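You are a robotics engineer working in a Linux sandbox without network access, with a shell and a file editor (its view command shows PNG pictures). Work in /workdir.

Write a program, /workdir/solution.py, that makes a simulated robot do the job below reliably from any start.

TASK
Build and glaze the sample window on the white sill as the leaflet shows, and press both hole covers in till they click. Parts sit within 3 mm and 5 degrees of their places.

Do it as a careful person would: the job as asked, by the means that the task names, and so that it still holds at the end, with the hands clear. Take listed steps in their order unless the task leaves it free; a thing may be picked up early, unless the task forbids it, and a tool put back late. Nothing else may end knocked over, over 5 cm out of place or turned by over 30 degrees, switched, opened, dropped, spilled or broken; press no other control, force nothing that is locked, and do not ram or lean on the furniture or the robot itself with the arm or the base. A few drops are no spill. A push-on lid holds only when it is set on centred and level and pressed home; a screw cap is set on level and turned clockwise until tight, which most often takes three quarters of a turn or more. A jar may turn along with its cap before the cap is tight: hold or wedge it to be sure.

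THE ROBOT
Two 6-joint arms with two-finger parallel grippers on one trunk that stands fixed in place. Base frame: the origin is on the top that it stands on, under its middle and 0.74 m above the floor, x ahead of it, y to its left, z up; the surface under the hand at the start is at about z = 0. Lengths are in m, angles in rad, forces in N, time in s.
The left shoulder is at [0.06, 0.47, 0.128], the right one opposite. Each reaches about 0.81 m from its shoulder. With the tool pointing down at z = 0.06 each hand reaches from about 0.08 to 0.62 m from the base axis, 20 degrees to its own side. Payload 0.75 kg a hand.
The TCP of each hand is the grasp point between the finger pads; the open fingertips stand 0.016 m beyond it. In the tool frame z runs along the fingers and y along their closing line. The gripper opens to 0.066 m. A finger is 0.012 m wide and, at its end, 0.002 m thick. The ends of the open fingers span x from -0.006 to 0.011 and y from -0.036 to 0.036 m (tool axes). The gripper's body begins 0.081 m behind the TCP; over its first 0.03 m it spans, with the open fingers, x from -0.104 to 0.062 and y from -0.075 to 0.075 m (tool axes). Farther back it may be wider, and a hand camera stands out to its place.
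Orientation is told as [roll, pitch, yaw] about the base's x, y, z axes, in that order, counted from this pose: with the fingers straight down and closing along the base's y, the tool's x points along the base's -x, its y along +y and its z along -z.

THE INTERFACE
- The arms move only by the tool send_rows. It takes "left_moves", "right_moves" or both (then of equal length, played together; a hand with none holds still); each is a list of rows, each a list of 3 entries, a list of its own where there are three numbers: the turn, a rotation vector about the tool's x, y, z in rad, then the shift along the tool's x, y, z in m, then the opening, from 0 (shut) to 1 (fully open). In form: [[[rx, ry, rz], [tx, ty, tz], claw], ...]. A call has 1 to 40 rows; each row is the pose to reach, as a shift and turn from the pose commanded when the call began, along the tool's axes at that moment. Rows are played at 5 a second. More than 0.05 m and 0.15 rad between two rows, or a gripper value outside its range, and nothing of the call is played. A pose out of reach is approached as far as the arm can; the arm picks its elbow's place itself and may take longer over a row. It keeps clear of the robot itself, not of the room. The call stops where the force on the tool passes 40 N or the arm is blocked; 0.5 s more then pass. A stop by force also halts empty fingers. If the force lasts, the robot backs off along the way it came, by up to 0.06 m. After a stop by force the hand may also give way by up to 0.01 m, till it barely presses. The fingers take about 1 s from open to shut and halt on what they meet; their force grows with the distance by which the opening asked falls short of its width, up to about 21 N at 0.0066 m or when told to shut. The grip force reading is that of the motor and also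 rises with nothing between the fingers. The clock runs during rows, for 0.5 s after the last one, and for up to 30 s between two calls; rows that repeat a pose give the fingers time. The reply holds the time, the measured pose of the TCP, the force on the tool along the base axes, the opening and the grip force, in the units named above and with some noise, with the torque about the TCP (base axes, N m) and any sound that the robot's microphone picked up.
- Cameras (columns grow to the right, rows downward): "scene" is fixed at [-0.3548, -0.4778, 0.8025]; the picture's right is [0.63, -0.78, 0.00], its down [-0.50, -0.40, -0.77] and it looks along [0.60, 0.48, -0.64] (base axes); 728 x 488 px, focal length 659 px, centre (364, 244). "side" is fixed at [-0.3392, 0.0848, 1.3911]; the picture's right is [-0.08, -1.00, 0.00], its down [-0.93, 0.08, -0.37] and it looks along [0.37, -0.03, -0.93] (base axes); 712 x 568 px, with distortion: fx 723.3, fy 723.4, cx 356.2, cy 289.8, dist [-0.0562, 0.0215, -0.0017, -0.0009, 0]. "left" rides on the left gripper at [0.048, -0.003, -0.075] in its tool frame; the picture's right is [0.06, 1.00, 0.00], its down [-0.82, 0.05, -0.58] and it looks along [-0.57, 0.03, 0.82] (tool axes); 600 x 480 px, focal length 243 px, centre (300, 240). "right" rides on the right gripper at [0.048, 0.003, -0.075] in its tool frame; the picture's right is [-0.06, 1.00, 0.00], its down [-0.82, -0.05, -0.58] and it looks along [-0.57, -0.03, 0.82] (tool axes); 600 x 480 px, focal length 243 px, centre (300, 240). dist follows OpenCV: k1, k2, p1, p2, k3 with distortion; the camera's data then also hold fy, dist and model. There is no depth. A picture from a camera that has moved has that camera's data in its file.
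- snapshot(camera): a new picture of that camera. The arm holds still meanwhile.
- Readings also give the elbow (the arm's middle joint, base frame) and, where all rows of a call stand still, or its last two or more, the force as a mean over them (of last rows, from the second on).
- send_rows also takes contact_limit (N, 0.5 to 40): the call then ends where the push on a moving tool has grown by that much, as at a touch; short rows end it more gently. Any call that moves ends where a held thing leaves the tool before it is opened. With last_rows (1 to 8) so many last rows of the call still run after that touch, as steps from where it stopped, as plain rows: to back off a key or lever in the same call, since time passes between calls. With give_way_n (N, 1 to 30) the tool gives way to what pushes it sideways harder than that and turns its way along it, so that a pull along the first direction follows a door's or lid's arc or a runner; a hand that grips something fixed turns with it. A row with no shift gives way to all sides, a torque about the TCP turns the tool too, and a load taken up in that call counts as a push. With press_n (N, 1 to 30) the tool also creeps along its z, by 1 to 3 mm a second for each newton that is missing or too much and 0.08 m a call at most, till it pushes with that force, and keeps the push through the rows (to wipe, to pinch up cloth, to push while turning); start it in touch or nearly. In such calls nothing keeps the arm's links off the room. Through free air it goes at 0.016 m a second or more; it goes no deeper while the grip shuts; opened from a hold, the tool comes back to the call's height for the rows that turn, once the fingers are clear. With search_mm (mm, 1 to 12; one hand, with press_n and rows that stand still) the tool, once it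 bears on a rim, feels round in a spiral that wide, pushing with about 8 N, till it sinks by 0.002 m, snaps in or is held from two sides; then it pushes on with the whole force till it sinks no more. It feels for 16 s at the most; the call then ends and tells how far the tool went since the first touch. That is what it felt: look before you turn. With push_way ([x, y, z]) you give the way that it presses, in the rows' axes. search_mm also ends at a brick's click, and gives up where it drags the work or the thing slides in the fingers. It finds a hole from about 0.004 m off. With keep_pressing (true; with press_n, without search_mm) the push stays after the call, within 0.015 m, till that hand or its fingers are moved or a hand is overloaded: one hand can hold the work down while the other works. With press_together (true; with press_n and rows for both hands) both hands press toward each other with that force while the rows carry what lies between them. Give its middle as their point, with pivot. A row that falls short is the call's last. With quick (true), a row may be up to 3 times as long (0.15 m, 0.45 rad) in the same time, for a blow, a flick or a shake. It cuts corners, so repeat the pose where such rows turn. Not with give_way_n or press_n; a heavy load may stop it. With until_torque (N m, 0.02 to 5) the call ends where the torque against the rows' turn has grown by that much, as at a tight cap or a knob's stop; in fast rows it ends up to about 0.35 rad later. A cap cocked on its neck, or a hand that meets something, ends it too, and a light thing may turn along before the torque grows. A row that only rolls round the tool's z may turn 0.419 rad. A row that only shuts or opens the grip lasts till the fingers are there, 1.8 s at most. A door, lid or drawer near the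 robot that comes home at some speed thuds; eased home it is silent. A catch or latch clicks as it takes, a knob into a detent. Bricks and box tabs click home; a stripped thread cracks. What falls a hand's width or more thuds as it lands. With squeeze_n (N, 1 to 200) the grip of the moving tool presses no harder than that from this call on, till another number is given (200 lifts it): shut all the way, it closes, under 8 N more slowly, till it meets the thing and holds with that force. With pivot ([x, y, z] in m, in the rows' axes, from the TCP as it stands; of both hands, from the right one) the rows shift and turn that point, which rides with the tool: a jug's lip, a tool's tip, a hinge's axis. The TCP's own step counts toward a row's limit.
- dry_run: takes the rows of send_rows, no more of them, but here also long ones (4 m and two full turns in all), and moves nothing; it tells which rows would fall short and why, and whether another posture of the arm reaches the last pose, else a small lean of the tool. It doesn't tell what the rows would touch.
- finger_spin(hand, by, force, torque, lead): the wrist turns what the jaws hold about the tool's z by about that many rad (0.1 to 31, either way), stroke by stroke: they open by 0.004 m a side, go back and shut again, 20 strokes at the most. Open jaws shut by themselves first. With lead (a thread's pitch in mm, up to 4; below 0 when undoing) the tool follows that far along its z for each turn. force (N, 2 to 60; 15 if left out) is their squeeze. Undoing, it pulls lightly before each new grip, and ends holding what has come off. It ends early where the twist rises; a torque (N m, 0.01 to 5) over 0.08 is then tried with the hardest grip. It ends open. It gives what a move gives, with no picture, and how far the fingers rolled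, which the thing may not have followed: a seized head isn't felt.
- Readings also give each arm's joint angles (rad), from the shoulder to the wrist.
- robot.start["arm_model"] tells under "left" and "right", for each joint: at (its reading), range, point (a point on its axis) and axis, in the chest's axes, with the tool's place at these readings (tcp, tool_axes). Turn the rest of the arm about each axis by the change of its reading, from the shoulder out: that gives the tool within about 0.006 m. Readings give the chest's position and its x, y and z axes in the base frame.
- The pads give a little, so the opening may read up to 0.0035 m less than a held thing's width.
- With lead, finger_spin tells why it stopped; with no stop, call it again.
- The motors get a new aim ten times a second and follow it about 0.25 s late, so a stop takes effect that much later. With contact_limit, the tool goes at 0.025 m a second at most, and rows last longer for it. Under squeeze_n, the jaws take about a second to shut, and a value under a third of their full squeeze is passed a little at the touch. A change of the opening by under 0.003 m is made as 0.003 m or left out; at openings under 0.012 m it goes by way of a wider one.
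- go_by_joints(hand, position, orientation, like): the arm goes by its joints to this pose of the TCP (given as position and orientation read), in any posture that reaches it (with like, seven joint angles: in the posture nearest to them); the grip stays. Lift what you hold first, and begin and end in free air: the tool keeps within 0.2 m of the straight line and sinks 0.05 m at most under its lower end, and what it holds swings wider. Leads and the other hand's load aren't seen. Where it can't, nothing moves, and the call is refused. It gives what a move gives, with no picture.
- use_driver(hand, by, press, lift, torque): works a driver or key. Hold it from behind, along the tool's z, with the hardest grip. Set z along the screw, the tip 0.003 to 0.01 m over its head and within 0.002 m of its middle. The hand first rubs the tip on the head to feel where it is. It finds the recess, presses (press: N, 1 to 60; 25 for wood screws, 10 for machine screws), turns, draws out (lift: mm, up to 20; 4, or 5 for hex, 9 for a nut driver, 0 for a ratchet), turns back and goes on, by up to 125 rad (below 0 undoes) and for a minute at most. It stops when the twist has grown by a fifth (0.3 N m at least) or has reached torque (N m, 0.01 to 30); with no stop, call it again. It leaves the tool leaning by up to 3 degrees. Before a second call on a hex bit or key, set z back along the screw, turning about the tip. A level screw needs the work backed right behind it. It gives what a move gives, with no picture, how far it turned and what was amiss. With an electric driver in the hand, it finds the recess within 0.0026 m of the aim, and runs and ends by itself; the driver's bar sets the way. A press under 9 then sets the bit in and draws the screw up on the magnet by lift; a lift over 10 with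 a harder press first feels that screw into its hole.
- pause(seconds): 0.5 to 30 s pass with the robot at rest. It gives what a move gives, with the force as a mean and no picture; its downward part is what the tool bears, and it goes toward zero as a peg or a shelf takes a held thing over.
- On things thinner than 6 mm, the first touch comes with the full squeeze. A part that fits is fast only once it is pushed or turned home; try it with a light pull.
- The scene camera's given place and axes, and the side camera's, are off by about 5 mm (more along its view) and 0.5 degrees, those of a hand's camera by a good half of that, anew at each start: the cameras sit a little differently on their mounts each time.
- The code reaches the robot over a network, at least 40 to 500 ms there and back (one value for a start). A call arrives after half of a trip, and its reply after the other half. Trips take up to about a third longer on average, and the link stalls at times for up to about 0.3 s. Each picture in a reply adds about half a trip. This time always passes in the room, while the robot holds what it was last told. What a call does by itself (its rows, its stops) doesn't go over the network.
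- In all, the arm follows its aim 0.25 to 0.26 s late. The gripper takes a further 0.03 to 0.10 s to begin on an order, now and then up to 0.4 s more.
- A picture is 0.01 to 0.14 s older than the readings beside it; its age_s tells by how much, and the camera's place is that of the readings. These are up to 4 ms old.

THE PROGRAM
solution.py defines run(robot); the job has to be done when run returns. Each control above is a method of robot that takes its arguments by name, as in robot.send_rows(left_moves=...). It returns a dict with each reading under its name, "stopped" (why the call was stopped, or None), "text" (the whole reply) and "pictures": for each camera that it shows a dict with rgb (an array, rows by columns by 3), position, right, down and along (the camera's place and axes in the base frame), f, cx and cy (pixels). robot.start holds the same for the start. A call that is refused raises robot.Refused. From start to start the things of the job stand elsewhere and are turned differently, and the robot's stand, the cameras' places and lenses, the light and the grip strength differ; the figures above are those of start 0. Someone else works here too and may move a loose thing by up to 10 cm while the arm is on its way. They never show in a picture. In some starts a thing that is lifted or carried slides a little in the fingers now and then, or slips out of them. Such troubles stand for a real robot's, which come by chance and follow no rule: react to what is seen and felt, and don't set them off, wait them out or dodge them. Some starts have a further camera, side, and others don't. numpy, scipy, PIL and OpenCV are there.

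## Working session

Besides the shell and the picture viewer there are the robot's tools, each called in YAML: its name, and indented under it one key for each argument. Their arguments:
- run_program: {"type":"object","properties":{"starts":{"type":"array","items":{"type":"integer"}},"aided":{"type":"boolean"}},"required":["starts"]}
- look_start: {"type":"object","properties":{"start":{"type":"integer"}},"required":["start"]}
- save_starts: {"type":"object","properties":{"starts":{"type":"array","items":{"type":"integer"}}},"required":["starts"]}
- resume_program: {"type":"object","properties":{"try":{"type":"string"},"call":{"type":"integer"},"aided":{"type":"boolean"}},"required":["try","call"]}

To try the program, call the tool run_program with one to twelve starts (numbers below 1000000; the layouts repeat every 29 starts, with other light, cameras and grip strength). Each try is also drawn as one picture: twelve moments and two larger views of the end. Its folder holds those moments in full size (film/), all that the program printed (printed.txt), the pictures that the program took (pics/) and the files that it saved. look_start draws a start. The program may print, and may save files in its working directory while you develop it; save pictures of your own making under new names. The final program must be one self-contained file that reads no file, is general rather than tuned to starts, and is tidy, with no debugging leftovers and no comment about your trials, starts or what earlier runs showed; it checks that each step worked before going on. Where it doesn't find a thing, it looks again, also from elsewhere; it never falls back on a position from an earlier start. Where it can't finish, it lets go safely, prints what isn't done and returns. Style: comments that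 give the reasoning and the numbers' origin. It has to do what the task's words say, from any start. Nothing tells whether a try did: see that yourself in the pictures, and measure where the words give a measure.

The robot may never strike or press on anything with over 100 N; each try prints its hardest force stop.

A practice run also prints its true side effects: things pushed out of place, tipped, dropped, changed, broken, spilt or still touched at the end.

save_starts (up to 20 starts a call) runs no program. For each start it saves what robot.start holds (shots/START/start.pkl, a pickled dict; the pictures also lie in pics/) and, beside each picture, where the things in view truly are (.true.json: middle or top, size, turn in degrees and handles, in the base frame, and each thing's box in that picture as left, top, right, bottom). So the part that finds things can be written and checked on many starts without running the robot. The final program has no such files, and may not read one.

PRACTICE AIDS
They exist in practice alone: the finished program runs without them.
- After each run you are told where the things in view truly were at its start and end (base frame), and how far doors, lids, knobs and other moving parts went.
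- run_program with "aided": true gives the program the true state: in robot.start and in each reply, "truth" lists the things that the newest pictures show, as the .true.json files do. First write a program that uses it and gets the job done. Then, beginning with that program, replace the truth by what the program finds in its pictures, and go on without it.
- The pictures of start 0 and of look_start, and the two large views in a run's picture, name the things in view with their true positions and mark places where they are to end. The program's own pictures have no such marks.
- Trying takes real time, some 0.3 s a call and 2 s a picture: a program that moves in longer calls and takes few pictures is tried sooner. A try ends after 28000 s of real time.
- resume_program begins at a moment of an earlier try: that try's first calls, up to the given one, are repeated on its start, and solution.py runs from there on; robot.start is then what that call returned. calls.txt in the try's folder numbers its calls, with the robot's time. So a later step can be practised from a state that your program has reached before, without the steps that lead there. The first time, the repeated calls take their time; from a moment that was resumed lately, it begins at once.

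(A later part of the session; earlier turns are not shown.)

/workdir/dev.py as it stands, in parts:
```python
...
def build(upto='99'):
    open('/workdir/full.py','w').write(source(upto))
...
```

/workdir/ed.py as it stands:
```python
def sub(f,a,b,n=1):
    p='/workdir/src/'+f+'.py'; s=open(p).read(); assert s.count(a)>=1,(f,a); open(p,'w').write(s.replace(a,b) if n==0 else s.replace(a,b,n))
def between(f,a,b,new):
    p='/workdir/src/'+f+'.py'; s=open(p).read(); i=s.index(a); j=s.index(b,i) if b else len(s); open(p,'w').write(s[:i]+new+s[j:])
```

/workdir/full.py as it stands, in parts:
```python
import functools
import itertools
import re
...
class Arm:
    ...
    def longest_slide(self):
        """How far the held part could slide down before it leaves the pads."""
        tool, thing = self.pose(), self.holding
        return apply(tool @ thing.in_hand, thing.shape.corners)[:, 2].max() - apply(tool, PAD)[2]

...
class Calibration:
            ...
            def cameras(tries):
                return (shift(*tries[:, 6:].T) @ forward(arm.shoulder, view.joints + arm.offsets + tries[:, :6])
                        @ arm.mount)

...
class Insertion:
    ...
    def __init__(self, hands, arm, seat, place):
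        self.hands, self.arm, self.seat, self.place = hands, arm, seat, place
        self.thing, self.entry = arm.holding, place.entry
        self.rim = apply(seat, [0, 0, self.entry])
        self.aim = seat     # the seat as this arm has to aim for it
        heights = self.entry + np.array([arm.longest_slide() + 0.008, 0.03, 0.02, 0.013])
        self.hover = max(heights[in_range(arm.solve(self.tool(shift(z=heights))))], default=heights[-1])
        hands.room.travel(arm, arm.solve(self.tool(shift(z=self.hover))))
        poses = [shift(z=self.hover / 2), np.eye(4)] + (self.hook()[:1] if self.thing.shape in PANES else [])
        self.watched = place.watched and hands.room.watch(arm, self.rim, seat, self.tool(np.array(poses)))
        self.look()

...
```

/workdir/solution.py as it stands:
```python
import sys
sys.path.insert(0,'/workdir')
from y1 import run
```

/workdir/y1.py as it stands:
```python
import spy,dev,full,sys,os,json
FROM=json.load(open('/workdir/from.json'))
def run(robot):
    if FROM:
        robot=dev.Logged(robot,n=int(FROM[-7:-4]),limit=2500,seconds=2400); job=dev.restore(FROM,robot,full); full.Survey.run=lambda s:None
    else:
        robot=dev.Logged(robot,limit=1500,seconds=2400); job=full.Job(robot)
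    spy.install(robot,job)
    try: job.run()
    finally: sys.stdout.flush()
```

```bash
cd /workdir && cat src/65_find.py src/70_survey.py
```

```text
# ---------------------------------------------------------------------------
# Finding loose parts in several pictures at once
# ---------------------------------------------------------------------------

def grounded(shape, pose):
    """The pose raised or lowered till the shape stands on the table."""
    outline = np.vstack(shape.bodies) if shape.bodies else shape.corners
    return shift(z=-apply(pose, outline)[:, 2].min()) @ pose


def resting(shape, axis=0, angle=0):
    """The shape tipped by angle (degrees) and set on the table, its middle over the origin."""
    return grounded(shape, turn(axis, angle * DEG) @ shift(*-shape.middle))


# How each part can come to rest, upright first. A cover on its side leans on its stem.
RESTS = {shape: [resting(shape)] + [resting(shape, *tip) for tip in tips] for shape, tips in {
    SPIGOT: [(0, 90), (1, 90)],
    BLOCK: [(0, 90), (1, 90), (0, 180)],
    STILE: [(0, 90), (0, -90), (1, 90), (1, -90), (0, 180)],
    MULLION: [(0, 90), (1, 90), (0, 180)],
    RAIL: [(0, 90), (0, 180)],
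    COVER: [(0, 180), (0, 90), (0, 57)],
    GREEN_PANE: [], BLUE_PANE: [], RACK: [], TRAY: []}.items()}
# How many of an upright part's quarter turns have to be told apart.
QUARTERS = {SPIGOT: 2, BLOCK: 2, MULLION: 2, RAIL: 1, COVER: 1, BLUE_PANE: 1, RACK: 2, TRAY: 1}
CUBE_TURNS = from_twist(np.pad(Rotation.create_group('O').as_rotvec(), ((0, 0), (3, 0))))
CLEAR_FIT, FAINT_FIT = 0.56, 0.42   # a true fit finds 0.55 to 0.9 of its edges, a false one about 0.35
FOOT_RADIUS = 0.115


def resting_fit(shape, pose, sights, slack, reaches, blockers):
    """Fit a part that rests on something level: it may shift by slack, and turn about the upright."""
    frame = shift(*apply(pose, shape.middle))
    return fit_edges(shape, pose, sights, frame, [slack, slack, MM, 0.005, 0.005, 0.1], reaches, blockers)


def turned_fit(shape, pose, sights, blockers):
    """The best fit of the part's quarter turns, which its colours can't tell apart. If none is
    clear, places round about and the turns between are tried too."""
    def best(at, turns, steps):
        middle = shift(*apply(at, shape.middle))
        starts = [flat_pose(0, 0, yaw_of(at)) @ shift(*step) @ flat_pose(0, 0, -yaw_of(at))
                  @ middle @ turn(2, angle) @ inverse(middle) @ at for angle in turns for step in steps]
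        return max((resting_fit(shape, start, sights, 4 * MM, (7, 5, 3, 2, 2), blockers) for start in starts),
                   key=lambda fit: fit.gain)

    quarters = np.arange(QUARTERS.get(shape, 4) if pose[2, 2] > 0.9 else 4) * np.pi / 2
    around = max(0.005, 0.12 * norm(shape.high - shape.middle)) * np.vstack([np.eye(2), -np.eye(2)])
    fit = best(pose, quarters, [(0, 0)])
    if 0.15 < fit.support < 0.65:
        fit = max(fit, best(pose, np.r_[quarters - 0.5, quarters + 0.5], [(0, 0)]), best(pose, quarters, around),
                  key=lambda f: f.gain)
    for _ in range(3 if fit.support > 0.25 else 0):
        moved = best(fit.pose, [0], around)
        if moved.gain < fit.gain + 0.03 * fit.found:
            break
        fit = moved
    return fit


def alike_fits(shapes, place, rest, sights, blockers):
    """A fit for each shape. The stile and the mullion are the same tube, and from one side a
    groove's face passes for a stile's back. So each is also tried where either one fitted, both
    ways round and a groove's depth along: else chance might decide between them."""
    fits = {shape: turned_fit(shape, place @ RESTS[shape][rest], sights, blockers) for shape in shapes}
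    starts = [fit.pose @ shift(along * GROOVE_DEPTH * MM) @ turn(2, angle) for fit in fits.values()
              for along in (-1, 0, 1) for angle in (0, np.pi) if fit.support > 0.35 and rest == 0]
    for shape in set(shapes) & {STILE, MULLION}:
        others = [resting_fit(shape, start, sights, 3 * MM, (5, 3, 2, 2), blockers) for start in starts]
        fits[shape] = max([fits[shape]] + others, key=lambda fit: fit.gain)
    return fits


class Finder:
    """Colours tell where a part may be; its edges then tell whether it is, and how it is turned."""

    def __init__(self, room, views):
        self.room, self.views = room, views
        self.backs = [inverse(view.pose) for view in views]
        self.unexplained = [view.free.astype(np.uint8) for view in views]
        for shape, pose in room.blockers():
            self.explain(shape, pose)
        # Whatever rests on the table hides it, 8 mm up, from every side.
        xs, ys = np.arange(-0.12, 0.72, 0.005), np.arange(-0.72, 0.72, 0.005)
        cells = np.stack(grid(xs, ys, [0.008]), 1)
        table = self.score(cells[:, None], TABLE).reshape(len(xs), len(ys))
        # The outermost lines of cells that show mostly something else lie beyond the table's edges.
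        lines = [table.sum(axis) >= 0 for axis in (1, 0)]
        lines = [line & (np.abs(table).sum(axis) > 3) for line, axis in zip(lines, (1, 0))]
        inside = np.outer(*[(np.cumsum(line) > 1) & (np.cumsum(line[::-1])[::-1] > 1) for line in lines])
        self.cells = cells[(inside & (table < -0.15)).ravel(), :2]

    def explain(self, shape, pose):
        """Take a known thing's pixels out of the search."""
        for bounds in shape.bulk:
            points = apply(pose, box_skin(bounds, 0.04))
            for view, back, mask in zip(self.views, self.backs, self.unexplained):
                seen = apply(back, points)
                if seen[:, 2].max() > 0.02:
                    outline = cv2.convexHull(view.project(seen[seen[:, 2] > 0.02]).round().astype(np.int32))
                    cv2.fillConvexPoly(mask, outline, 0)
                    cv2.polylines(mask, [outline], True, 0, 3)

    def score(self, marks, colours):
        """For sets of marks (sets x marks x 3): from 1 if many pictures show them in their colours,
        over 0 if none shows them, to -1. Beyond 0.6 m a part is too few pixels to tell."""
        votes, voters = 0.0, 0.7
        for view, back, mask in zip(self.views, self.backs, self.unexplained):
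            points = apply(back, marks.reshape(-1, 3)).reshape(marks.shape)
            rows, columns, seen = view.pixels(points)
            seen = seen * mask[rows, columns] * (points[..., 2] < 0.6)
            votes = votes + (seen * (view.classes[colours, rows, columns] / 127.5 - 1)).mean(-1)
            voters = voters + seen.mean(-1)
        return votes / voters

    def candidates(self, shape, rest, count):
        """Up to count (x, y, yaw) whose colours fit, the best first and apart from one another."""
        marks = apply(rest, shape.marks)
        radius = norm(marks[:, :2]).max()
        taken = self.room.obstacles()
        cells = self.cells[cKDTree(taken[taken[:, 2] < 0.03, :2]).query(self.cells)[0] > 0.009]
        for arm in self.room.arms:
            cells = cells[norm(cells - arm.shoulder[:2]) > FOOT_RADIUS]
        if radius > 0.04:
            cells = cells[(np.round(cells / 0.005) % 2 == 0).all(1)]

        def score(tries):
            return self.score(apply(flat_pose(*tries.T), marks), shape.colours)

        yaws = np.linspace(0, np.pi, int(np.clip(radius / 0.005, 2, 30)), endpoint=False)
        tries = np.c_[np.repeat(cells, len(yaws), 0), np.tile(yaws, len(cells))]
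        scores = np.concatenate([score(part) for part in np.array_split(tries, len(tries) // 1000 + 1)])
        for _ in range(4 * count):
            if count == 0 or not (scores > -0.1).any():
                return
            best = tries[scores.argmax()]
            scores[norm(tries[:, :2] - best[:2]) < np.clip(radius, 0.018, 0.04)] = -1
            # Parts found since the first scoring may have explained this candidate away.
            best, merit = climb(score, best, [0.003, 0.003, yaws[1] / 2], rounds=4, count=60)
            if merit > 0.1:
                count -= 1
                yield best

    def sights(self, point):
        """The nearest few pictures that show point clear of known things."""
        sights = []
        for view, back, mask in zip(self.views, self.backs, self.unexplained):
            seen = apply(back, point + 0.008 * np.vstack([np.eye(3), -np.eye(3)]))
            rows, columns, shown = view.pixels(seen)
            share = (shown * (1 + mask[rows, columns])).mean() / 2
            if share > 0.45:
                sights.append((norm(seen[0]) / share, view))
        return [(view, view.pose) for _, view in sorted(sights, key=lambda sight: sight[0])[:4]]

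    def find(self, things, upright=True):
        """Give these things, which look alike, their poses as far as the pictures show them.
        A clear fit of an upright part is taken at once; others only if no better one turns up."""
        shapes = list(dict.fromkeys(thing.shape for thing in things))
        kinds = [(shapes, 0)] + [([s], rest) for s in shapes for rest in range(1, len(RESTS[s])) if not upright]
        taken, faint = [], []

        def gain(thing, fits):
            return fits[thing.shape].gain if thing.shape in fits else -1e3

        def accept(fits):
            shape = max(fits, key=lambda s: fits[s].gain)
            if len(taken) == len(things) or fits[shape].merit < FAINT_FIT:
                return
            if self.room.is_free(shape, fits[shape].pose):
                taken.append(fits)
                self.explain(shape, fits[shape].pose)
                # From one side the mullion looks like a stile, so the best share-out decides.
                order = max(itertools.permutations(things), key=lambda order: sum(map(gain, order, taken)))
                for thing, own in itertools.zip_longest(order, taken):
                    thing.pose = own[thing.shape].pose if own and thing.shape in own else None

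        for alike, rest in kinds:
            for place in self.candidates(alike[0], RESTS[alike[0]][rest], 2 * len(things) + 4 * upright):
                sights = self.sights(apply(flat_pose(*place) @ RESTS[alike[0]][rest], alike[0].middle))
                fits = alike_fits(alike, flat_pose(*place), rest, sights, self.room.blockers())
                if upright and max(fit.merit for fit in fits.values()) > CLEAR_FIT:
                    accept(fits)
                else:
                    faint.append(fits)
                if len(taken) == len(things):
                    return
        for fits in sorted(faint, key=lambda some: -max(fit.worth for fit in some.values())):
            accept(fits)

    def tumbled_fits(self, shape, near, colour):
        """Fits of a part that lies on or against something known, at any height and any way round."""
        marks, blockers = shape.marks[shape.colours != TABLE] - shape.middle, self.room.blockers()
        radius, thickness = norm(shape.high - shape.middle), (shape.high - shape.low).min()
        step, star = thickness / 3, np.vstack([np.eye(3), -np.eye(3)])
        around = np.arange(-0.21, 0.21, step)
        cells = np.stack(grid(around + near[0], around + near[1], np.arange(0.008, 0.2, step)), 1)
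        cells = cells[cKDTree(self.room.obstacles()).query(cells, distance_upper_bound=radius + step)[0] < 1]
        for other, pose in blockers:
            cells = cells[box_distance(apply(inverse(pose), cells)[:, None], other.bulk) > -2 * MM]
        # The part's colour within its thickness, but not beyond its length as a shadow would have it.
        blobs = (self.score(cells[:, None] + 0.3 * thickness * star, colour)
                 - 0.5 * self.score(cells[:, None] + 1.3 * radius * star, colour))
        cells, turns = cells[np.argsort(-blobs)[:120]], Rotation.random(300, random_state=0).as_rotvec()
        tries = np.c_[np.repeat(cells, len(turns), 0), np.tile(turns, (len(cells), 1))]

        def score(some):
            return self.score(apply(from_twist(some), marks), colour)

        scores = np.concatenate([score(some) for some in np.array_split(tries, 36)])
        for _ in range(200 if len(tries) else 0):
            first = tries[scores.argmax()]
            scores[(norm(tries[:, :3] - first[:3]) < thickness) & (tries[:, 3] == first[3])] = -1
            best, merit = climb(score, first, [step / 2] * 3 + [0.1] * 3, rounds=3, count=60)
            if merit > 0.1:
                yield fit_edges(shape, from_twist(best) @ shift(*-shape.middle), self.sights(best[:3]),
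                                shift(*best[:3]), [4 * MM] * 3 + [0.2] * 3, (9, 7, 5, 3, 2, 2), blockers)

    def find_fallen(self, thing):
        """Give a lost part its pose, if it fits clearly better off the table's level than it did on it."""
        shape, flat, least = thing.shape, thing.pose, 0
        if flat is not None:
            fit = resting_fit(shape, flat, self.sights(thing.middle()), MM, (3, 2), self.room.blockers(thing))
            if fit.merit > 0.7:
                return
            least = 1.2 * fit.worth
        # A dark or blue part shows against the white and the wooden things, so their pixels count again.
        thing.pose, self.unexplained = None, [view.free.astype(np.uint8) for view in self.views]
        for other, pose in self.room.blockers():
            if shape in (STILE, MULLION, RAIL) or other in (STAND, SPIGOT, BLOCK, COVER, BLUE_PANE):
                self.explain(other, pose)
        fits = self.tumbled_fits(shape, thing.last_seen, {SPIGOT: BLACK, RAIL: PLAIN}.get(shape, shape.colours[0]))
        fit, worth = best_of(fits, lambda some: some.worth)
        thing.pose = fit.pose if worth > least and fit.merit > CLEAR_FIT else flat

    def find_panes(self, panes, rack):
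        """A pane stands in one of the rack's slots. The green one hardly shows against the table,
        so the colours only tell which slot holds the blue one."""
        slots = rack.pose @ shift(np.array([-1, 1]) * RACK_SLOT_X * MM, 0, RACK_FLOOR * MM) @ turn(2, np.pi / 2)
        blue = self.score(apply(slots, BLUE_PANE.marks), BLUE).argmax()
        for pane in panes:
            slot = slots[blue if pane.shape is BLUE_PANE else 1 - blue]
            sights = self.sights(apply(slot, [0, 0, 0.08]))
            fit = best_fit(fit_edges(pane.shape, slot @ shift(along * MM), sights, slot,
                                     [6 * MM, 2 * MM, MM, 0.02, 0.005, 0.02], (5, 4, 3, 2, 2), [(RACK, rack.pose)])
                           for along in (0, -8, 8, -16, 16))
            if fit.merit > 0.38:
                pane.pose = fit.pose
        for pane in panes:
            if pane.pose is not None:
                self.explain(pane.shape, pane.pose)


# ---------------------------------------------------------------------------
# Finding the things
# ---------------------------------------------------------------------------

class Survey:
    """Calibrates the arms and finds everything on the table."""

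    def __init__(self, room):
        self.room = room
        self.views = []
        self.jig, self.leaflet = Thing(JIG, fixed=True), Thing(LEAFLET, fixed=True)
        self.rack, self.tray = Thing(RACK, fixed=True), Thing(TRAY, fixed=True)
        self.parts = [Thing(place.shape) for place in window()]
        room.things += [self.jig, self.leaflet, self.rack, self.tray] + self.parts
        self.calibration = None

    def first_look(self):
        """The sill and the leaflet, roughly, from where the cameras are at the start."""
        room = self.room
        pictures = room.link.readings['pictures']
        hands = [View(pictures[arm.side], arm) for arm in room.arms]
        views = hands + [View(pictures[name]) for name in ('scene', 'side') if name in pictures]
        self.jig.pose, _ = flat_search(views, JIG, np.arange(0.16, 0.46, 0.008), np.arange(-0.25, 0.25, 0.012),
                                       np.arange(-3, 4) * 0.1, [0.005, 0.008, 0.05])
        self.calibration = Calibration(room.arms, self.jig)
        for view in hands:
            self.calibration.see_fingers(view)
        self.find_leaflet(views)

    def find_leaflet(self, views):
        self.leaflet.pose, _ = flat_search(views, LEAFLET, np.arange(0.33, 0.65, 0.01), np.arange(-0.3, 0.3, 0.02),
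                                           np.arange(-4, 5) * 0.08, [0.008, 0.015, 0.05])

    def refit_leaflet(self):
        """White parts in front of the leaflet make it seem nearer than it is; its outline doesn't."""
        first = self.leaflet.pose
        self.find_leaflet(self.views)
        sights = [(view, view.pose) for view in self.views]
        starts = [self.leaflet.pose, first] + [self.leaflet.pose @ shift(x) for x in np.arange(0.02, 0.11, 0.02)]
        fit = best_fit((fit_edges(LEAFLET, start, sights, start, [0.01, 0.01, MM, 0.003, 0.003, 0.05],
                                  (12, 9, 6, 4, 3, 2)) for start in starts), 0.65)
        if fit.merit > FAINT_FIT:
            self.leaflet.pose = fit.pose

    def calibrate(self, arm):
        """Pictures of the sill; if too few of them show it clearly, more from further off."""
        side = np.sign(arm.shoulder[1])
        # Along the sill toward the arm, distance, yaw and pitch: the joints' offsets can only
        # be told apart from postures that differ in all of them.
        postures = ((0.10, 0.25, 0, 0), (0.14, 0.22, -90, 20), (0.02, 0.2, -75, -20),
                    (0.12, 0.2, 20, -25), (0.17, 0.19, 90, 0), (0.08, 0.21, 150, 15))
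        for extra in (0, 0.04, 0.08):
            for along, distance, yaw, pitch in postures:
                target = apply(self.jig.pose, [0, side * along, SILL_TOP * MM])
                views = (self.room.look_at(arm, target, distance + extra + further, TRAVEL_FLOOR, but=[self.jig],
                                           yaw=side * yaw * DEG, pitch=pitch * DEG) for further in (0, 0.03, 0.06))
                view = next(filter(None, views), None)
                if view:
                    self.views.append(view)
                    self.calibration.see_fingers(view)
                    self.calibration.see_sill(view)
            if self.calibration.count(arm) >= 4:
                return
        raise Hopeless(f'the {arm.side} hand does not see the sill clearly')

    def sweep(self, arm, turned=0, distance=0.34):
        """Pictures from high up that cover the arm's half of the table from two directions."""
        side = np.sign(arm.shoulder[1])
        views = [self.room.look_at(arm, [x, side * y, 0], distance, TRAVEL_FLOOR, yaw=side * (yaw + turned) * DEG,
                                   but=self.room.things)
                 for x, y, yaw in ((0.1, 0.1, 120), (0.05, 0.28, 0), (0.22, 0.27, 0), (0.42, 0.15, -20),
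                                   (0.52, 0.38, 0), (0.32, 0.46, -30), (0.38, 0.36, -90))]
        return list(filter(None, views))

    def look_round(self, arm, point, turned):
        """Pictures from three sides of what lies under point, and of the table there."""
        below = self.room.obstacles()
        top = below[(norm(below[:, :2] - point[:2]) < 0.03) & (below[:, 2] < point[2] + 0.01), 2].max(initial=0)
        views = [self.room.look_at(arm, [*point[:2], z], 0.27 - z / 2, TRAVEL_FLOOR, yaw=(yaw + turned) * DEG,
                                   but=self.room.things)
                 for z in ([top, 0] if top > 0.08 else [0]) for yaw in (-120, 0, 120)]
        return list(filter(None, views))

    def missing(self, *shapes):
        return [part for part in self.parts if part.pose is None and (not shapes or part.shape in shapes)]

    def search(self, views, upright=True):
        """Look for the missing parts in these pictures, the large ones first: a small part's
        colours also fit inside a large one."""
        finder = Finder(self.room, views)
        if self.rack.pose is None:
            finder.find([self.rack])
        if self.missing(*PANES) and self.rack.pose is not None:
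            finder.find_panes(self.missing(*PANES), self.rack)
        if self.tray.pose is None:
            finder.find([self.tray])
        for shapes in ([BLUE_PANE], [RAIL], [STILE, MULLION], [BLOCK], [SPIGOT], [COVER]):
            if self.missing(*shapes):
                finder.find(self.missing(*shapes), upright)

    def run(self):
        self.first_look()
        for arm in self.room.arms:
            self.room.park(self.room.other(arm))
            self.calibrate(arm)
            self.views += self.sweep(arm)
        self.refit_leaflet()
        self.search(self.views)
        self.views = []

    def find_missing(self):
        """Look again for what was not found, was moved or has fallen: round where it was last
        seen, then there with the other hand, then over the whole table from new directions."""
        room, views = self.room, []
        for effort in range(4):
            if not self.missing():
                return
            lost = [part for part in self.missing() if part.last_seen is not None]
            if effort < 2 and lost:
                arm = sorted(room.arms, key=lambda a: norm((a.shoulder - lost[0].last_seen)[:2]))[effort]
                room.park(room.other(arm))
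                views += self.look_round(arm, lost[0].last_seen, 60 * effort)
            elif effort >= 2:
                for arm in room.arms:
                    room.park(room.other(arm))
                    views += self.sweep(arm, turned=(90, -60)[effort - 2], distance=0.3)
            if views:
                self.search(views, upright=not lost)
                for part in lost:
                    if part.shape not in PANES:
                        Finder(room, views).find_fallen(part)
        if self.missing():
            raise Hopeless(f'the {self.missing()[0].shape.name} is nowhere to be seen')
```

```bash
cd /workdir && python - <<'EOF'
from ed import *
sub('10_geom','import functools\n','''"""Builds and glazes the sample window on the white sill, and presses both hole covers in.

The leaflet's order: three spigots, four setting blocks, the two stiles with their grooves
inward, the mullion, the green pane on the left and the blue one on the right, the head rail,
the two hole covers.

The arms' readings are millimetres and degrees off, far more than the parts' fits allow. So
both arms are first calibrated on pictures of the clamped sill, and every grasp and insertion
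is then steered by fitting the parts' edges to pictures from the hand cameras. Each step is
checked; a part that has moved, slid or fallen is looked for and taken again.

Units are metres and radians in the base frame, unless a number is said to be in mm or degrees.
"""
import functools
''')
sub('90_hands',"""        heights = self.entry + np.array([arm.longest_slide() + 0.008, 0.03, 0.02, 0.013])
""","""        # If the arm reaches that high, even a part that has slid all the way arrives over the rim.
        heights = self.entry + np.array([arm.longest_slide() + 0.008, 0.03, 0.02, 0.013])
""")
EOF
python -c "import dev; dev.build()"; cp full.py solution.py; python -m pyflakes solution.py 2>&1 | head; awk 'length>120' solution.py | wc -l; grep -nE "open\(|pickle|import os|import sys|truth|print\(" solution.py; wc -l solution.py; cp solution.py old/solution_043.py
```

```text
python3.13: No module named pyflakes
0
1212:                    print(f'The {arm.side} hand did not get to its viewpoint: {trouble}')
2491:                print(f'{place.name}: {trouble}')
2501:                print(f'The {arm.side} hand could not be put away: {trouble}')
2509:            print(f'Stopped: {trouble!r}')
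2512:        print('Not done: ' + ', '.join(undone) if undone else 'The window is built and both covers have clicked.')
2516 solution.py
```

run_program:
  starts: [2047,2048,2049,2050,2051,2052,2053,2054,2055,2056,2057,2058]

```text
start 2047: the program ran to its end; ended at 835 s after 592 calls; force stops 0; side effects: none; picture: runs/043_start2047/film.png
truly, at the start (base frame, m): frame spigot middle [0.39, -0.245, 0.023], turned -98.0 degrees; white window stile middle [0.022, -0.176, 0.052], turned -13.0 degrees; frame spigot middle [0.311, -0.179, 0.023], turned 70.0 degrees; white window mullion middle [-0.006, -0.319, 0.052], turned 115.0 degrees; frame spigot middle [0.379, -0.204, 0.023], turned 2.0 degrees; white window stile middle [0.352, -0.354, 0.052], turned 97.0 degrees; blue setting block middle [0.441, 0.355, 0.009], turned -137.0 degrees; blue setting block middle [0.542, 0.328, 0.009], turned -86.0 degrees; blue setting block middle [0.273, 0.332, 0.009], turned 152.0 degrees; blue setting block middle [0.271, 0.45, 0.009], turned 7.0 degrees; green tinted pane middle [0.321, 0.415, 0.055], turned -90.0 degrees; blue tinted pane middle [0.381, 0.415, 0.055], turned -90.0 degrees; white head rail middle [0.145, 0.17, 0.019], turned -76.0 degrees; black hole cover middle [0.143, -0.093, 0.008], turned -84.0 degrees; black hole cover middle [0.533, -0.302, 0.008], turned -19.0 degrees; leaflet middle [0.533, 0.064, 0.133], turned -101.0 degrees
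truly, at the end (base frame, m): frame spigot middle [0.291, -0.108, 0.043], turned -90.0 degrees; white window stile middle [0.291, 0.244, 0.092], turned -90.0 degrees; frame spigot middle [0.291, 0.248, 0.043], turned 90.0 degrees; white window mullion middle [0.291, 0.07, 0.092], turned -90.0 degrees; frame spigot middle [0.291, 0.07, 0.043], turned -90.0 degrees; white window stile middle [0.291, -0.104, 0.092], turned 90.0 degrees; blue setting block middle [0.291, 0.122, 0.044], turned 90.0 degrees; blue setting block middle [0.291, -0.056, 0.044], turned -90.0 degrees; blue setting block middle [0.291, 0.017, 0.044], turned -90.0 degrees; blue setting block middle [0.291, 0.195, 0.044], turned -90.0 degrees; green tinted pane middle [0.291, 0.16, 0.092], turned -90.0 degrees; blue tinted pane middle [0.291, -0.02, 0.092], turned 90.0 degrees; white head rail middle [0.291, 0.07, 0.148], turned 90.0 degrees; black hole cover middle [0.291, 0.248, 0.167], turned -43.0 degrees; black hole cover middle [0.291, -0.108, 0.167], turned 174.0 degrees
The window is built and both covers have clicked.

start 2048: the program ran to its end; ended at 868 s after 550 calls; force stops 0; side effects: none; picture: runs/043_start2048/film.png
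truly, at the start (base frame, m): frame spigot middle [0.276, -0.305, 0.023], turned 53.0 degrees; white window stile middle [0.187, -0.108, 0.052], turned -131.0 degrees; frame spigot middle [0.052, -0.338, 0.023], turned 164.0 degrees; white window mullion middle [0.363, -0.37, 0.052], turned -31.0 degrees; frame spigot middle [0.094, -0.299, 0.023], turned -109.0 degrees; white window stile middle [0.384, -0.099, 0.052], turned 69.0 degrees; blue setting block middle [0.078, 0.299, 0.009], turned 180.0 degrees; blue setting block middle [0.523, 0.312, 0.009], turned -50.0 degrees; blue setting block middle [0.456, 0.315, 0.009], turned -63.0 degrees; blue setting block middle [0.388, 0.223, 0.009], turned 5.0 degrees; green tinted pane middle [0.321, 0.415, 0.055], turned -90.0 degrees; blue tinted pane middle [0.381, 0.415, 0.055], turned -90.0 degrees; white head rail middle [0.138, 0.122, 0.019], turned -89.0 degrees; black hole cover middle [0.371, -0.212, 0.008], turned 114.0 degrees; black hole cover middle [-0.015, -0.131, 0.008], turned 98.0 degrees; leaflet middle [0.565, 0.041, 0.133], turned -89.0 degrees
truly, at the end (base frame, m): frame spigot middle [0.291, 0.07, 0.043], turned 90.0 degrees; white window stile middle [0.291, -0.104, 0.092], turned 90.0 degrees; frame spigot middle [0.291, -0.108, 0.043], turned -90.0 degrees; white window mullion middle [0.291, 0.069, 0.092], turned -90.0 degrees; frame spigot middle [0.291, 0.248, 0.043], turned -90.0 degrees; white window stile middle [0.292, 0.243, 0.092], turned -90.0 degrees; blue setting block middle [0.291, 0.018, 0.044], turned -90.0 degrees; blue setting block middle [0.291, 0.122, 0.044], turned -90.0 degrees; blue setting block middle [0.291, 0.196, 0.044], turned 90.0 degrees; blue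 setting block middle [0.291, -0.056, 0.044], turned -90.0 degrees; green tinted pane middle [0.292, 0.158, 0.092], turned -90.0 degrees; blue tinted pane middle [0.29, -0.02, 0.092], turned 90.0 degrees; white head rail middle [0.291, 0.07, 0.148], turned -90.0 degrees; black hole cover middle [0.291, -0.108, 0.167], turned -137.0 degrees; black hole cover middle [0.292, 0.248, 0.167], turned 49.0 degrees
The window is built and both covers have clicked.

start 2049: the program ran to its end; ended at 864 s after 508 calls; force stops 0; side effects: none; picture: runs/043_start2049/film.png
truly, at the start (base frame, m): frame spigot middle [0.34, -0.293, 0.023], turned 11.0 degrees; white window stile middle [0.4, -0.122, 0.052], turned 15.0 degrees; frame spigot middle [0.263, -0.324, 0.023], turned -106.0 degrees; white window mullion middle [0.049, -0.336, 0.052], turned -18.0 degrees; frame spigot middle [0.243, -0.173, 0.023], turned -85.0 degrees; white window stile middle [0.405, -0.302, 0.052], turned -72.0 degrees; blue setting block middle [0.428, 0.333, 0.009], turned 18.0 degrees; blue setting block middle [0.054, 0.087, 0.009], turned 169.0 degrees; blue setting block middle [0.096, -0.024, 0.009], turned 142.0 degrees; blue setting block middle [0.222, 0.142, 0.009], turned -75.0 degrees; green tinted pane middle [0.321, 0.415, 0.055], turned -90.0 degrees; blue tinted pane middle [0.381, 0.415, 0.055], turned -90.0 degrees; white head rail middle [0.168, 0.042, 0.019], turned -89.0 degrees; black hole cover middle [0.42, -0.233, 0.008], turned -18.0 degrees; black hole cover middle [-0.045, -0.127, 0.008], turned 82.0 degrees; leaflet middle [0.561, 0.117, 0.133], turned -92.0 degrees
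truly, at the end (base frame, m): frame spigot middle [0.291, 0.07, 0.043], turned 90.0 degrees; white window stile middle [0.29, 0.244, 0.092], turned -90.0 degrees; frame spigot middle [0.291, -0.108, 0.043], turned -90.0 degrees; white window mullion middle [0.29, 0.07, 0.092], turned 90.0 degrees; frame spigot middle [0.291, 0.248, 0.043], turned 90.0 degrees; white window stile middle [0.29, -0.104, 0.092], turned 90.0 degrees; blue setting block middle [0.291, 0.196, 0.044], turned -90.0 degrees; blue setting block middle [0.291, 0.018, 0.044], turned 90.0 degrees; blue setting block middle [0.291, -0.056, 0.044], turned -90.0 degrees; blue setting block middle [0.291, 0.122, 0.044], turned -90.0 degrees; green tinted pane middle [0.29, 0.161, 0.092], turned -90.0 degrees; blue tinted pane middle [0.29, -0.019, 0.092], turned -90.0 degrees; white head rail middle [0.29, 0.07, 0.148], turned -90.0 degrees; black hole cover middle [0.29, -0.108, 0.167], turned 83.0 degrees; black hole cover middle [0.29, 0.248, 0.167], turned 15.0 degrees
The window is built and both covers have clicked.

start 2050: the program ran to its end; ended at 874 s after 503 calls; force stops 0; side effects: none; picture: runs/043_start2050/film.png
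truly, at the start (base frame, m): frame spigot middle [0.361, -0.272, 0.023], turned 17.0 degrees; white window stile middle [0.173, -0.222, 0.052], turned -174.0 degrees; frame spigot middle [0.088, -0.068, 0.023], turned -38.0 degrees; white window mullion middle [0.442, -0.383, 0.052], turned 16.0 degrees; frame spigot middle [0.563, -0.376, 0.023], turned -1.0 degrees; white window stile middle [0.225, -0.498, 0.052], turned 43.0 degrees; blue setting block middle [0.162, 0.268, 0.009], turned 39.0 degrees; blue setting block middle [0.036, 0.21, 0.009], turned 179.0 degrees; blue setting block middle [0.587, 0.38, 0.009], turned -88.0 degrees; blue setting block middle [0.111, 0.12, 0.009], turned -131.0 degrees; green tinted pane middle [0.371, 0.365, 0.055], turned -90.0 degrees; blue tinted pane middle [0.431, 0.365, 0.055], turned -90.0 degrees; white head rail middle [0.46, -0.107, 0.019], turned 89.0 degrees; black hole cover middle [0.236, -0.01, 0.008], turned -158.0 degrees; black hole cover middle [0.245, -0.369, 0.008], turned -11.0 degrees; leaflet middle [0.604, -0.002, 0.133], turned -91.0 degrees
truly, at the end (base frame, m): frame spigot middle [0.341, 0.02, 0.043], turned 90.0 degrees; white window stile middle [0.341, 0.194, 0.092], turned -90.0 degrees; frame spigot middle [0.341, 0.198, 0.043], turned 90.0 degrees; white window mullion middle [0.341, 0.02, 0.092], turned -90.0 degrees; frame spigot middle [0.341, -0.158, 0.043], turned 90.0 degrees; white window stile middle [0.341, -0.154, 0.092], turned 90.0 degrees; blue setting block middle [0.341, 0.072, 0.044], turned -91.0 degrees; blue setting block middle [0.341, -0.032, 0.044], turned -90.0 degrees; blue setting block middle [0.341, 0.145, 0.044], turned -90.0 degrees; blue setting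 block middle [0.341, -0.106, 0.044], turned 90.0 degrees; green tinted pane middle [0.341, 0.11, 0.092], turned -90.0 degrees; blue tinted pane middle [0.341, -0.068, 0.092], turned -90.0 degrees; white head rail middle [0.341, 0.02, 0.148], turned 90.0 degrees; black hole cover middle [0.341, 0.198, 0.167], turned -169.0 degrees; black hole cover middle [0.341, -0.158, 0.167], turned 43.0 degrees
The window is built and both covers have clicked.

start 2051: the program ran to its end; ended at 967 s after 644 calls; force stops 0; side effects: none; picture: runs/043_start2051/film.png
truly, at the start (base frame, m): frame spigot middle [0.448, -0.386, 0.023], turned 134.0 degrees; white window stile middle [0.375, -0.235, 0.052], turned -178.0 degrees; frame spigot middle [0.479, -0.272, 0.023], turned 67.0 degrees; white window mullion middle [0.429, -0.482, 0.052], turned -76.0 degrees; frame spigot middle [0.347, -0.362, 0.023], turned 3.0 degrees; white window stile middle [0.185, -0.192, 0.052], turned -127.0 degrees; blue setting block middle [0.266, 0.182, 0.009], turned 91.0 degrees; blue setting block middle [0.18, 0.383, 0.009], turned -49.0 degrees; blue setting block middle [0.431, -0.039, 0.009], turned 36.0 degrees; blue setting block middle [0.279, 0.335, 0.009], turned -69.0 degrees; green tinted pane middle [0.371, 0.365, 0.055], turned -90.0 degrees; blue tinted pane middle [0.431, 0.365, 0.055], turned -90.0 degrees; white head rail middle [0.153, 0.049, 0.019], turned 82.0 degrees; black hole cover middle [0.435, -0.255, 0.008], turned 100.0 degrees; black hole cover middle [0.176, -0.375, 0.008], turned -175.0 degrees; leaflet middle [0.574, 0.067, 0.133], turned -86.0 degrees
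truly, at the end (base frame, m): frame spigot middle [0.341, -0.158, 0.043], turned 90.0 degrees; white window stile middle [0.342, -0.154, 0.092], turned 90.0 degrees; frame spigot middle [0.341, 0.198, 0.043], turned -90.0 degrees; white window mullion middle [0.341, 0.02, 0.092], turned 90.0 degrees; frame spigot middle [0.341, 0.02, 0.043], turned 90.0 degrees; white window stile middle [0.341, 0.193, 0.092], turned -90.0 degrees; blue setting block middle [0.341, -0.032, 0.044], turned 90.0 degrees; blue setting block middle [0.341, 0.146, 0.044], turned 90.0 degrees; blue setting block middle [0.341, -0.106, 0.044], turned 90.0 degrees; blue setting block middle [0.341, 0.072, 0.044], turned 90.0 degrees; green tinted pane middle [0.341, 0.109, 0.092], turned -90.0 degrees; blue tinted pane middle [0.342, -0.07, 0.092], turned -90.0 degrees; white head rail middle [0.342, 0.019, 0.148], turned -90.0 degrees; black hole cover middle [0.342, 0.197, 0.167], turned -142.0 degrees; black hole cover middle [0.342, -0.159, 0.167], turned -50.0 degrees
The window is built and both covers have clicked.

start 2052: the program ran to its end; ended at 959 s after 590 calls; force stops 0; side effects: none; picture: runs/043_start2052/film.png
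truly, at the start (base frame, m): frame spigot middle [0.097, -0.279, 0.023], turned -109.0 degrees; white window stile middle [0.259, -0.433, 0.052], turned 164.0 degrees; frame spigot middle [-0.009, -0.338, 0.023], turned -47.0 degrees; white window mullion middle [0.126, -0.219, 0.052], turned 29.0 degrees; frame spigot middle [0.417, -0.525, 0.023], turned -57.0 degrees; white window stile middle [0.294, -0.344, 0.052], turned -24.0 degrees; blue setting block middle [0.223, 0.099, 0.009], turned 140.0 degrees; blue setting block middle [0.158, 0.373, 0.009], turned 72.0 degrees; blue setting block middle [0.382, 0.151, 0.009], turned 57.0 degrees; blue setting block middle [0.4, -0.047, 0.009], turned -37.0 degrees; green tinted pane middle [0.321, 0.315, 0.055], turned -90.0 degrees; blue tinted pane middle [0.381, 0.315, 0.055], turned -90.0 degrees; white head rail middle [0.144, 0.045, 0.019], turned -99.0 degrees; black hole cover middle [0.395, -0.126, 0.008], turned -115.0 degrees; black hole cover middle [0.202, -0.449, 0.008], turned -9.0 degrees; leaflet middle [0.546, -0.069, 0.133], turned -87.0 degrees
truly, at the end (base frame, m): frame spigot middle [0.291, 0.148, 0.043], turned -90.0 degrees; white window stile middle [0.29, -0.204, 0.092], turned 90.0 degrees; frame spigot middle [0.291, -0.03, 0.043], turned 89.0 degrees; white window mullion middle [0.291, -0.03, 0.092], turned 90.0 degrees; white window stile middle [0.291, 0.143, 0.092], turned -90.0 degrees; blue setting block middle [0.291, -0.082, 0.044], turned -90.0 degrees; blue setting block middle [0.291, 0.096, 0.044], turned -90.0 degrees; blue setting block middle [0.291, 0.022, 0.044], turned 90.0 degrees; blue setting block middle [0.291, -0.156, 0.044], turned -90.0 degrees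; green tinted pane middle [0.291, 0.059, 0.092], turned -90.0 degrees; blue tinted pane middle [0.291, -0.118, 0.092], turned -90.0 degrees; white head rail middle [0.291, -0.031, 0.148], turned 90.0 degrees; black hole cover middle [0.291, 0.147, 0.167], turned -5.0 degrees; black hole cover middle [0.291, -0.209, 0.167], turned 5.0 degrees
blue pane: the blue pane does not sit right
left hole cover: the hole cover is not where it was
The window is built and both covers have clicked.

start 2053: the program ran to its end; ended at 1084 s after 624 calls; force stops 0; side effects: none; picture: runs/043_start2053/film.png
truly, at the start (base frame, m): frame spigot middle [0.323, -0.254, 0.023], turned 135.0 degrees; white window stile middle [0.435, -0.19, 0.052], turned -66.0 degrees; frame spigot middle [0.37, -0.308, 0.023], turned 93.0 degrees; white window mullion middle [0.461, -0.253, 0.052], turned 11.0 degrees; frame spigot middle [0.278, -0.094, 0.023], turned -148.0 degrees; white window stile middle [0.326, -0.527, 0.052], turned -180.0 degrees; blue setting block middle [0.487, 0.392, 0.009], turned 91.0 degrees; blue setting block middle [0.466, 0.137, 0.009], turned -31.0 degrees; blue setting block middle [0.084, 0.331, 0.009], turned 2.0 degrees; blue setting block middle [0.407, 0.062, 0.009], turned 135.0 degrees; green tinted pane middle [0.371, 0.365, 0.055], turned -90.0 degrees; blue tinted pane middle [0.431, 0.365, 0.055], turned -90.0 degrees; white head rail middle [0.15, -0.067, 0.019], turned 74.0 degrees; black hole cover middle [0.32, -0.336, 0.008], turned -175.0 degrees; black hole cover middle [0.162, -0.353, 0.008], turned 122.0 degrees; leaflet middle [0.6, 0.067, 0.133], turned -91.0 degrees
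truly, at the end (base frame, m): frame spigot middle [0.341, 0.02, 0.043], turned -90.0 degrees; white window stile middle [0.341, 0.194, 0.092], turned -90.0 degrees; frame spigot middle [0.341, -0.158, 0.043], turned 90.0 degrees; white window mullion middle [0.341, 0.02, 0.092], turned -90.0 degrees; frame spigot middle [0.341, 0.198, 0.043], turned -90.0 degrees; white window stile middle [0.341, -0.154, 0.092], turned 90.0 degrees; blue setting block middle [0.341, 0.145, 0.044], turned -90.0 degrees; blue setting block middle [0.341, -0.032, 0.044], turned -90.0 degrees; blue setting block middle [0.341, 0.071, 0.044], turned 90.0 degrees; blue setting block middle [0.341, -0.106, 0.044], turned -90.0 degrees; green tinted pane middle [0.341, 0.11, 0.092], turned -90.0 degrees; blue tinted pane middle [0.341, -0.07, 0.092], turned 90.0 degrees; white head rail middle [0.341, 0.02, 0.148], turned 90.0 degrees; black hole cover middle [0.341, 0.198, 0.167], turned -58.0 degrees; black hole cover middle [0.341, -0.158, 0.167], turned 107.0 degrees
blue pane: the blue pane does not sit right
left hole cover: the left hole cover has shifted too far in the fingers
The window is built and both covers have clicked.

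start 2054: the program ran to its end; ended at 791 s after 517 calls; force stops 0; side effects: none; picture: runs/043_start2054/film.png
truly, at the start (base frame, m): frame spigot middle [0.105, 0.002, 0.023], turned -153.0 degrees; white window stile middle [0.434, -0.326, 0.052], turned -118.0 degrees; frame spigot middle [0.399, -0.08, 0.023], turned 4.0 degrees; white window mullion middle [0.395, 0.099, 0.052], turned 70.0 degrees; frame spigot middle [0.051, -0.297, 0.023], turned -148.0 degrees; white window stile middle [0.277, -0.24, 0.052], turned 111.0 degrees; blue setting block middle [0.223, 0.13, 0.009], turned 41.0 degrees; blue setting block middle [0.522, 0.364, 0.009], turned 171.0 degrees; blue setting block middle [0.261, 0.429, 0.009], turned 121.0 degrees; blue setting block middle [0.403, 0.187, 0.009], turned -11.0 degrees; green tinted pane middle [0.321, 0.415, 0.055], turned -90.0 degrees; blue tinted pane middle [0.381, 0.415, 0.055], turned -90.0 degrees; white head rail middle [0.171, 0.087, 0.019], turned -90.0 degrees; black hole cover middle [0.108, -0.074, 0.008], turned -124.0 degrees; black hole cover middle [0.342, -0.32, 0.008], turned 169.0 degrees; leaflet middle [0.558, 0.042, 0.133], turned -92.0 degrees
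truly, at the end (base frame, m): frame spigot middle [0.291, 0.248, 0.043], turned -90.0 degrees; white window stile middle [0.291, -0.104, 0.092], turned 90.0 degrees; frame spigot middle [0.291, 0.07, 0.043], turned 90.0 degrees; white window mullion middle [0.291, 0.07, 0.092], turned -90.0 degrees; frame spigot middle [0.291, -0.108, 0.043], turned -90.0 degrees; white window stile middle [0.292, 0.243, 0.092], turned -90.0 degrees; blue setting block middle [0.291, -0.056, 0.044], turned 90.0 degrees; blue setting block middle [0.292, 0.121, 0.044], turned 90.0 degrees; blue setting block middle [0.291, 0.195, 0.044], turned 90.0 degrees; blue setting block middle [0.291, 0.018, 0.044], turned -89.0 degrees; green tinted pane middle [0.291, 0.159, 0.092], turned 90.0 degrees; blue tinted pane middle [0.292, -0.018, 0.092], turned -90.0 degrees; white head rail middle [0.292, 0.07, 0.148], turned 90.0 degrees; black hole cover middle [0.291, 0.248, 0.167], turned -142.0 degrees; black hole cover middle [0.292, -0.108, 0.167], turned -91.0 degrees
The window is built and both covers have clicked.

start 2055: the program ran to its end; ended at 1272 s after 870 calls; force stops 0; side effects: none; picture: runs/043_start2055/film.png
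truly, at the start (base frame, m): frame spigot middle [0.262, -0.167, 0.023], turned -173.0 degrees; white window stile middle [0.519, -0.396, 0.052], turned -53.0 degrees; frame spigot middle [0.396, -0.556, 0.023], turned -117.0 degrees; white window mullion middle [0.569, -0.313, 0.052], turned 52.0 degrees; frame spigot middle [0.152, -0.376, 0.023], turned -158.0 degrees; white window stile middle [0.53, -0.477, 0.052], turned -96.0 degrees; blue setting block middle [0.432, 0.021, 0.009], turned 126.0 degrees; blue setting block middle [0.293, 0.261, 0.009], turned -153.0 degrees; blue setting block middle [0.173, 0.279, 0.009], turned -43.0 degrees; blue setting block middle [0.114, 0.338, 0.009], turned -137.0 degrees; green tinted pane middle [0.371, 0.315, 0.055], turned -90.0 degrees; blue tinted pane middle [0.431, 0.315, 0.055], turned -90.0 degrees; white head rail middle [0.198, -0.006, 0.019], turned -91.0 degrees; black hole cover middle [0.408, -0.337, 0.008], turned 76.0 degrees; black hole cover middle [0.269, -0.42, 0.008], turned -92.0 degrees; leaflet middle [0.593, -0.027, 0.133], turned -97.0 degrees
truly, at the end (base frame, m): frame spigot middle [0.341, 0.148, 0.043], turned -90.0 degrees; white window stile middle [0.341, 0.144, 0.092], turned -90.0 degrees; frame spigot middle [0.341, -0.03, 0.043], turned -90.0 degrees; white window mullion middle [0.341, -0.029, 0.092], turned 90.0 degrees; frame spigot middle [0.341, -0.208, 0.043], turned 90.0 degrees; white window stile middle [0.341, -0.203, 0.092], turned 90.0 degrees; blue setting block middle [0.341, -0.156, 0.044], turned 90.0 degrees; blue setting block middle [0.341, -0.082, 0.044], turned -90.0 degrees; blue setting block middle [0.341, 0.022, 0.044], turned -90.0 degrees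; blue setting block middle [0.341, 0.096, 0.044], turned 90.0 degrees; green tinted pane middle [0.341, 0.06, 0.092], turned -90.0 degrees; blue tinted pane middle [0.342, -0.118, 0.092], turned 90.0 degrees; white head rail middle [0.341, -0.03, 0.148], turned 90.0 degrees; black hole cover middle [0.341, 0.148, 0.167], turned -168.0 degrees; black hole cover middle [0.342, -0.208, 0.167], turned -52.0 degrees
The window is built and both covers have clicked.

start 2056: the program ran to its end; ended at 801 s after 537 calls; force stops 0; side effects: none; picture: runs/043_start2056/film.png
truly, at the start (base frame, m): frame spigot middle [0.376, -0.307, 0.023], turned 104.0 degrees; white window stile middle [0.437, -0.011, 0.052], turned 127.0 degrees; frame spigot middle [0.065, -0.203, 0.023], turned -176.0 degrees; white window mullion middle [0.435, 0.06, 0.052], turned -118.0 degrees; frame spigot middle [0.219, -0.105, 0.023], turned -3.0 degrees; white window stile middle [0.466, -0.307, 0.052], turned 149.0 degrees; blue setting block middle [0.261, 0.412, 0.009], turned -6.0 degrees; blue setting block middle [0.074, 0.054, 0.009], turned -79.0 degrees; blue setting block middle [0.502, 0.253, 0.009], turned 92.0 degrees; blue setting block middle [0.429, 0.204, 0.009], turned 165.0 degrees; green tinted pane middle [0.371, 0.365, 0.055], turned -90.0 degrees; blue tinted pane middle [0.431, 0.365, 0.055], turned -90.0 degrees; white head rail middle [0.235, 0.151, 0.019], turned 75.0 degrees; black hole cover middle [0.241, -0.461, 0.008], turned -40.0 degrees; black hole cover middle [0.027, -0.33, 0.008], turned -93.0 degrees; leaflet middle [0.601, -0.049, 0.133], turned -88.0 degrees
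truly, at the end (base frame, m): frame spigot middle [0.341, -0.158, 0.043], turned -90.0 degrees; white window stile middle [0.342, 0.194, 0.092], turned -90.0 degrees; frame spigot middle [0.341, 0.02, 0.043], turned -90.0 degrees; white window mullion middle [0.341, 0.02, 0.092], turned -90.0 degrees; frame spigot middle [0.341, 0.198, 0.043], turned 90.0 degrees; white window stile middle [0.342, -0.153, 0.092], turned 90.0 degrees; blue setting block middle [0.342, 0.145, 0.044], turned 90.0 degrees; blue setting block middle [0.341, -0.106, 0.044], turned 90.0 degrees; blue setting block middle [0.342, 0.072, 0.044], turned 90.0 degrees; blue setting block middle [0.341, -0.032, 0.044], turned 90.0 degrees; green tinted pane middle [0.342, 0.108, 0.092], turned 90.0 degrees; blue tinted pane middle [0.341, -0.07, 0.092], turned 90.0 degrees; white head rail middle [0.342, 0.02, 0.148], turned -90.0 degrees; black hole cover middle [0.342, -0.158, 0.167], turned 16.0 degrees; black hole cover middle [0.342, 0.198, 0.167], turned -17.0 degrees
The window is built and both covers have clicked.

start 2057: the program ran to its end; ended at 855 s after 582 calls; force stops 0; side effects: none; picture: runs/043_start2057/film.png
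truly, at the start (base frame, m): frame spigot middle [0.368, -0.265, 0.023], turned 179.0 degrees; white window stile middle [0.059, -0.108, 0.052], turned -51.0 degrees; frame spigot middle [0.018, -0.265, 0.023], turned -24.0 degrees; white window mullion middle [0.342, -0.03, 0.052], turned -156.0 degrees; frame spigot middle [0.278, -0.337, 0.023], turned -76.0 degrees; white window stile middle [0.226, -0.249, 0.052], turned -74.0 degrees; blue setting block middle [0.209, 0.34, 0.009], turned 93.0 degrees; blue setting block middle [0.178, 0.186, 0.009], turned -77.0 degrees; blue setting block middle [0.105, 0.293, 0.009], turned -133.0 degrees; blue setting block middle [0.355, 0.07, 0.009], turned 49.0 degrees; green tinted pane middle [0.271, 0.415, 0.055], turned -90.0 degrees; blue tinted pane middle [0.331, 0.415, 0.055], turned -90.0 degrees; white head rail middle [0.122, 0.07, 0.019], turned -90.0 degrees; black hole cover middle [0.173, -0.181, 0.008], turned -84.0 degrees; black hole cover middle [0.252, -0.427, 0.008], turned 177.0 degrees; leaflet middle [0.502, 0.011, 0.133], turned -89.0 degrees
truly, at the end (base frame, m): frame spigot middle [0.241, 0.07, 0.043], turned -90.0 degrees; white window stile middle [0.242, 0.244, 0.092], turned -90.0 degrees; frame spigot middle [0.241, 0.248, 0.043], turned -90.0 degrees; white window mullion middle [0.242, 0.07, 0.092], turned -90.0 degrees; frame spigot middle [0.241, -0.108, 0.043], turned -90.0 degrees; white window stile middle [0.242, -0.104, 0.092], turned 90.0 degrees; blue setting block middle [0.242, 0.195, 0.044], turned 90.0 degrees; blue setting block middle [0.241, 0.018, 0.044], turned 90.0 degrees; blue setting block middle [0.242, 0.121, 0.044], turned -90.0 degrees; blue setting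 block middle [0.241, -0.056, 0.044], turned 90.0 degrees; green tinted pane middle [0.242, 0.159, 0.092], turned -90.0 degrees; blue tinted pane middle [0.242, -0.021, 0.092], turned -90.0 degrees; white head rail middle [0.242, 0.07, 0.148], turned -90.0 degrees; black hole cover middle [0.242, 0.248, 0.167], turned -89.0 degrees; black hole cover middle [0.242, -0.108, 0.167], turned -142.0 degrees
The window is built and both covers have clicked.

start 2058: the program ran to its end; ended at 845 s after 565 calls; force stops 0; side effects: none; picture: runs/043_start2058/film.png
truly, at the start (base frame, m): frame spigot middle [0.073, 0.125, 0.023], turned 4.0 degrees; white window stile middle [0.403, -0.093, 0.052], turned 170.0 degrees; frame spigot middle [0.227, -0.1, 0.023], turned -28.0 degrees; white window mullion middle [0.401, -0.186, 0.052], turned 50.0 degrees; frame spigot middle [0.258, -0.179, 0.023], turned 114.0 degrees; white window stile middle [0.362, -0.254, 0.052], turned -39.0 degrees; blue setting block middle [0.217, 0.422, 0.009], turned 131.0 degrees; blue setting block middle [0.437, 0.275, 0.009], turned 67.0 degrees; blue setting block middle [0.207, 0.325, 0.009], turned -118.0 degrees; blue setting block middle [0.424, 0.203, 0.009], turned 134.0 degrees; green tinted pane middle [0.321, 0.415, 0.055], turned -90.0 degrees; blue tinted pane middle [0.381, 0.415, 0.055], turned -90.0 degrees; white head rail middle [0.159, 0.038, 0.019], turned -85.0 degrees; black hole cover middle [0.094, -0.234, 0.008], turned -152.0 degrees; black hole cover middle [0.079, -0.352, 0.008], turned -58.0 degrees; leaflet middle [0.567, 0.059, 0.133], turned -91.0 degrees
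truly, at the end (base frame, m): frame spigot middle [0.291, 0.248, 0.043], turned 90.0 degrees; white window stile middle [0.291, 0.244, 0.092], turned -90.0 degrees; frame spigot middle [0.291, 0.07, 0.043], turned 90.0 degrees; white window mullion middle [0.291, 0.07, 0.092], turned -90.0 degrees; frame spigot middle [0.291, -0.108, 0.043], turned 90.0 degrees; white window stile middle [0.291, -0.104, 0.092], turned 90.0 degrees; blue setting block middle [0.291, 0.196, 0.044], turned 90.0 degrees; blue setting block middle [0.291, 0.018, 0.044], turned -90.0 degrees; blue setting block middle [0.291, 0.122, 0.044], turned -90.0 degrees; blue setting block middle [0.291, -0.056, 0.044], turned 90.0 degrees; green tinted pane middle [0.292, 0.159, 0.092], turned -90.0 degrees; blue tinted pane middle [0.291, -0.019, 0.092], turned -90.0 degrees; white head rail middle [0.291, 0.07, 0.148], turned -90.0 degrees; black hole cover middle [0.291, 0.248, 0.167], turned -19.0 degrees; black hole cover middle [0.291, -0.108, 0.167], turned -179.0 degrees
The window is built and both covers have clicked.
```

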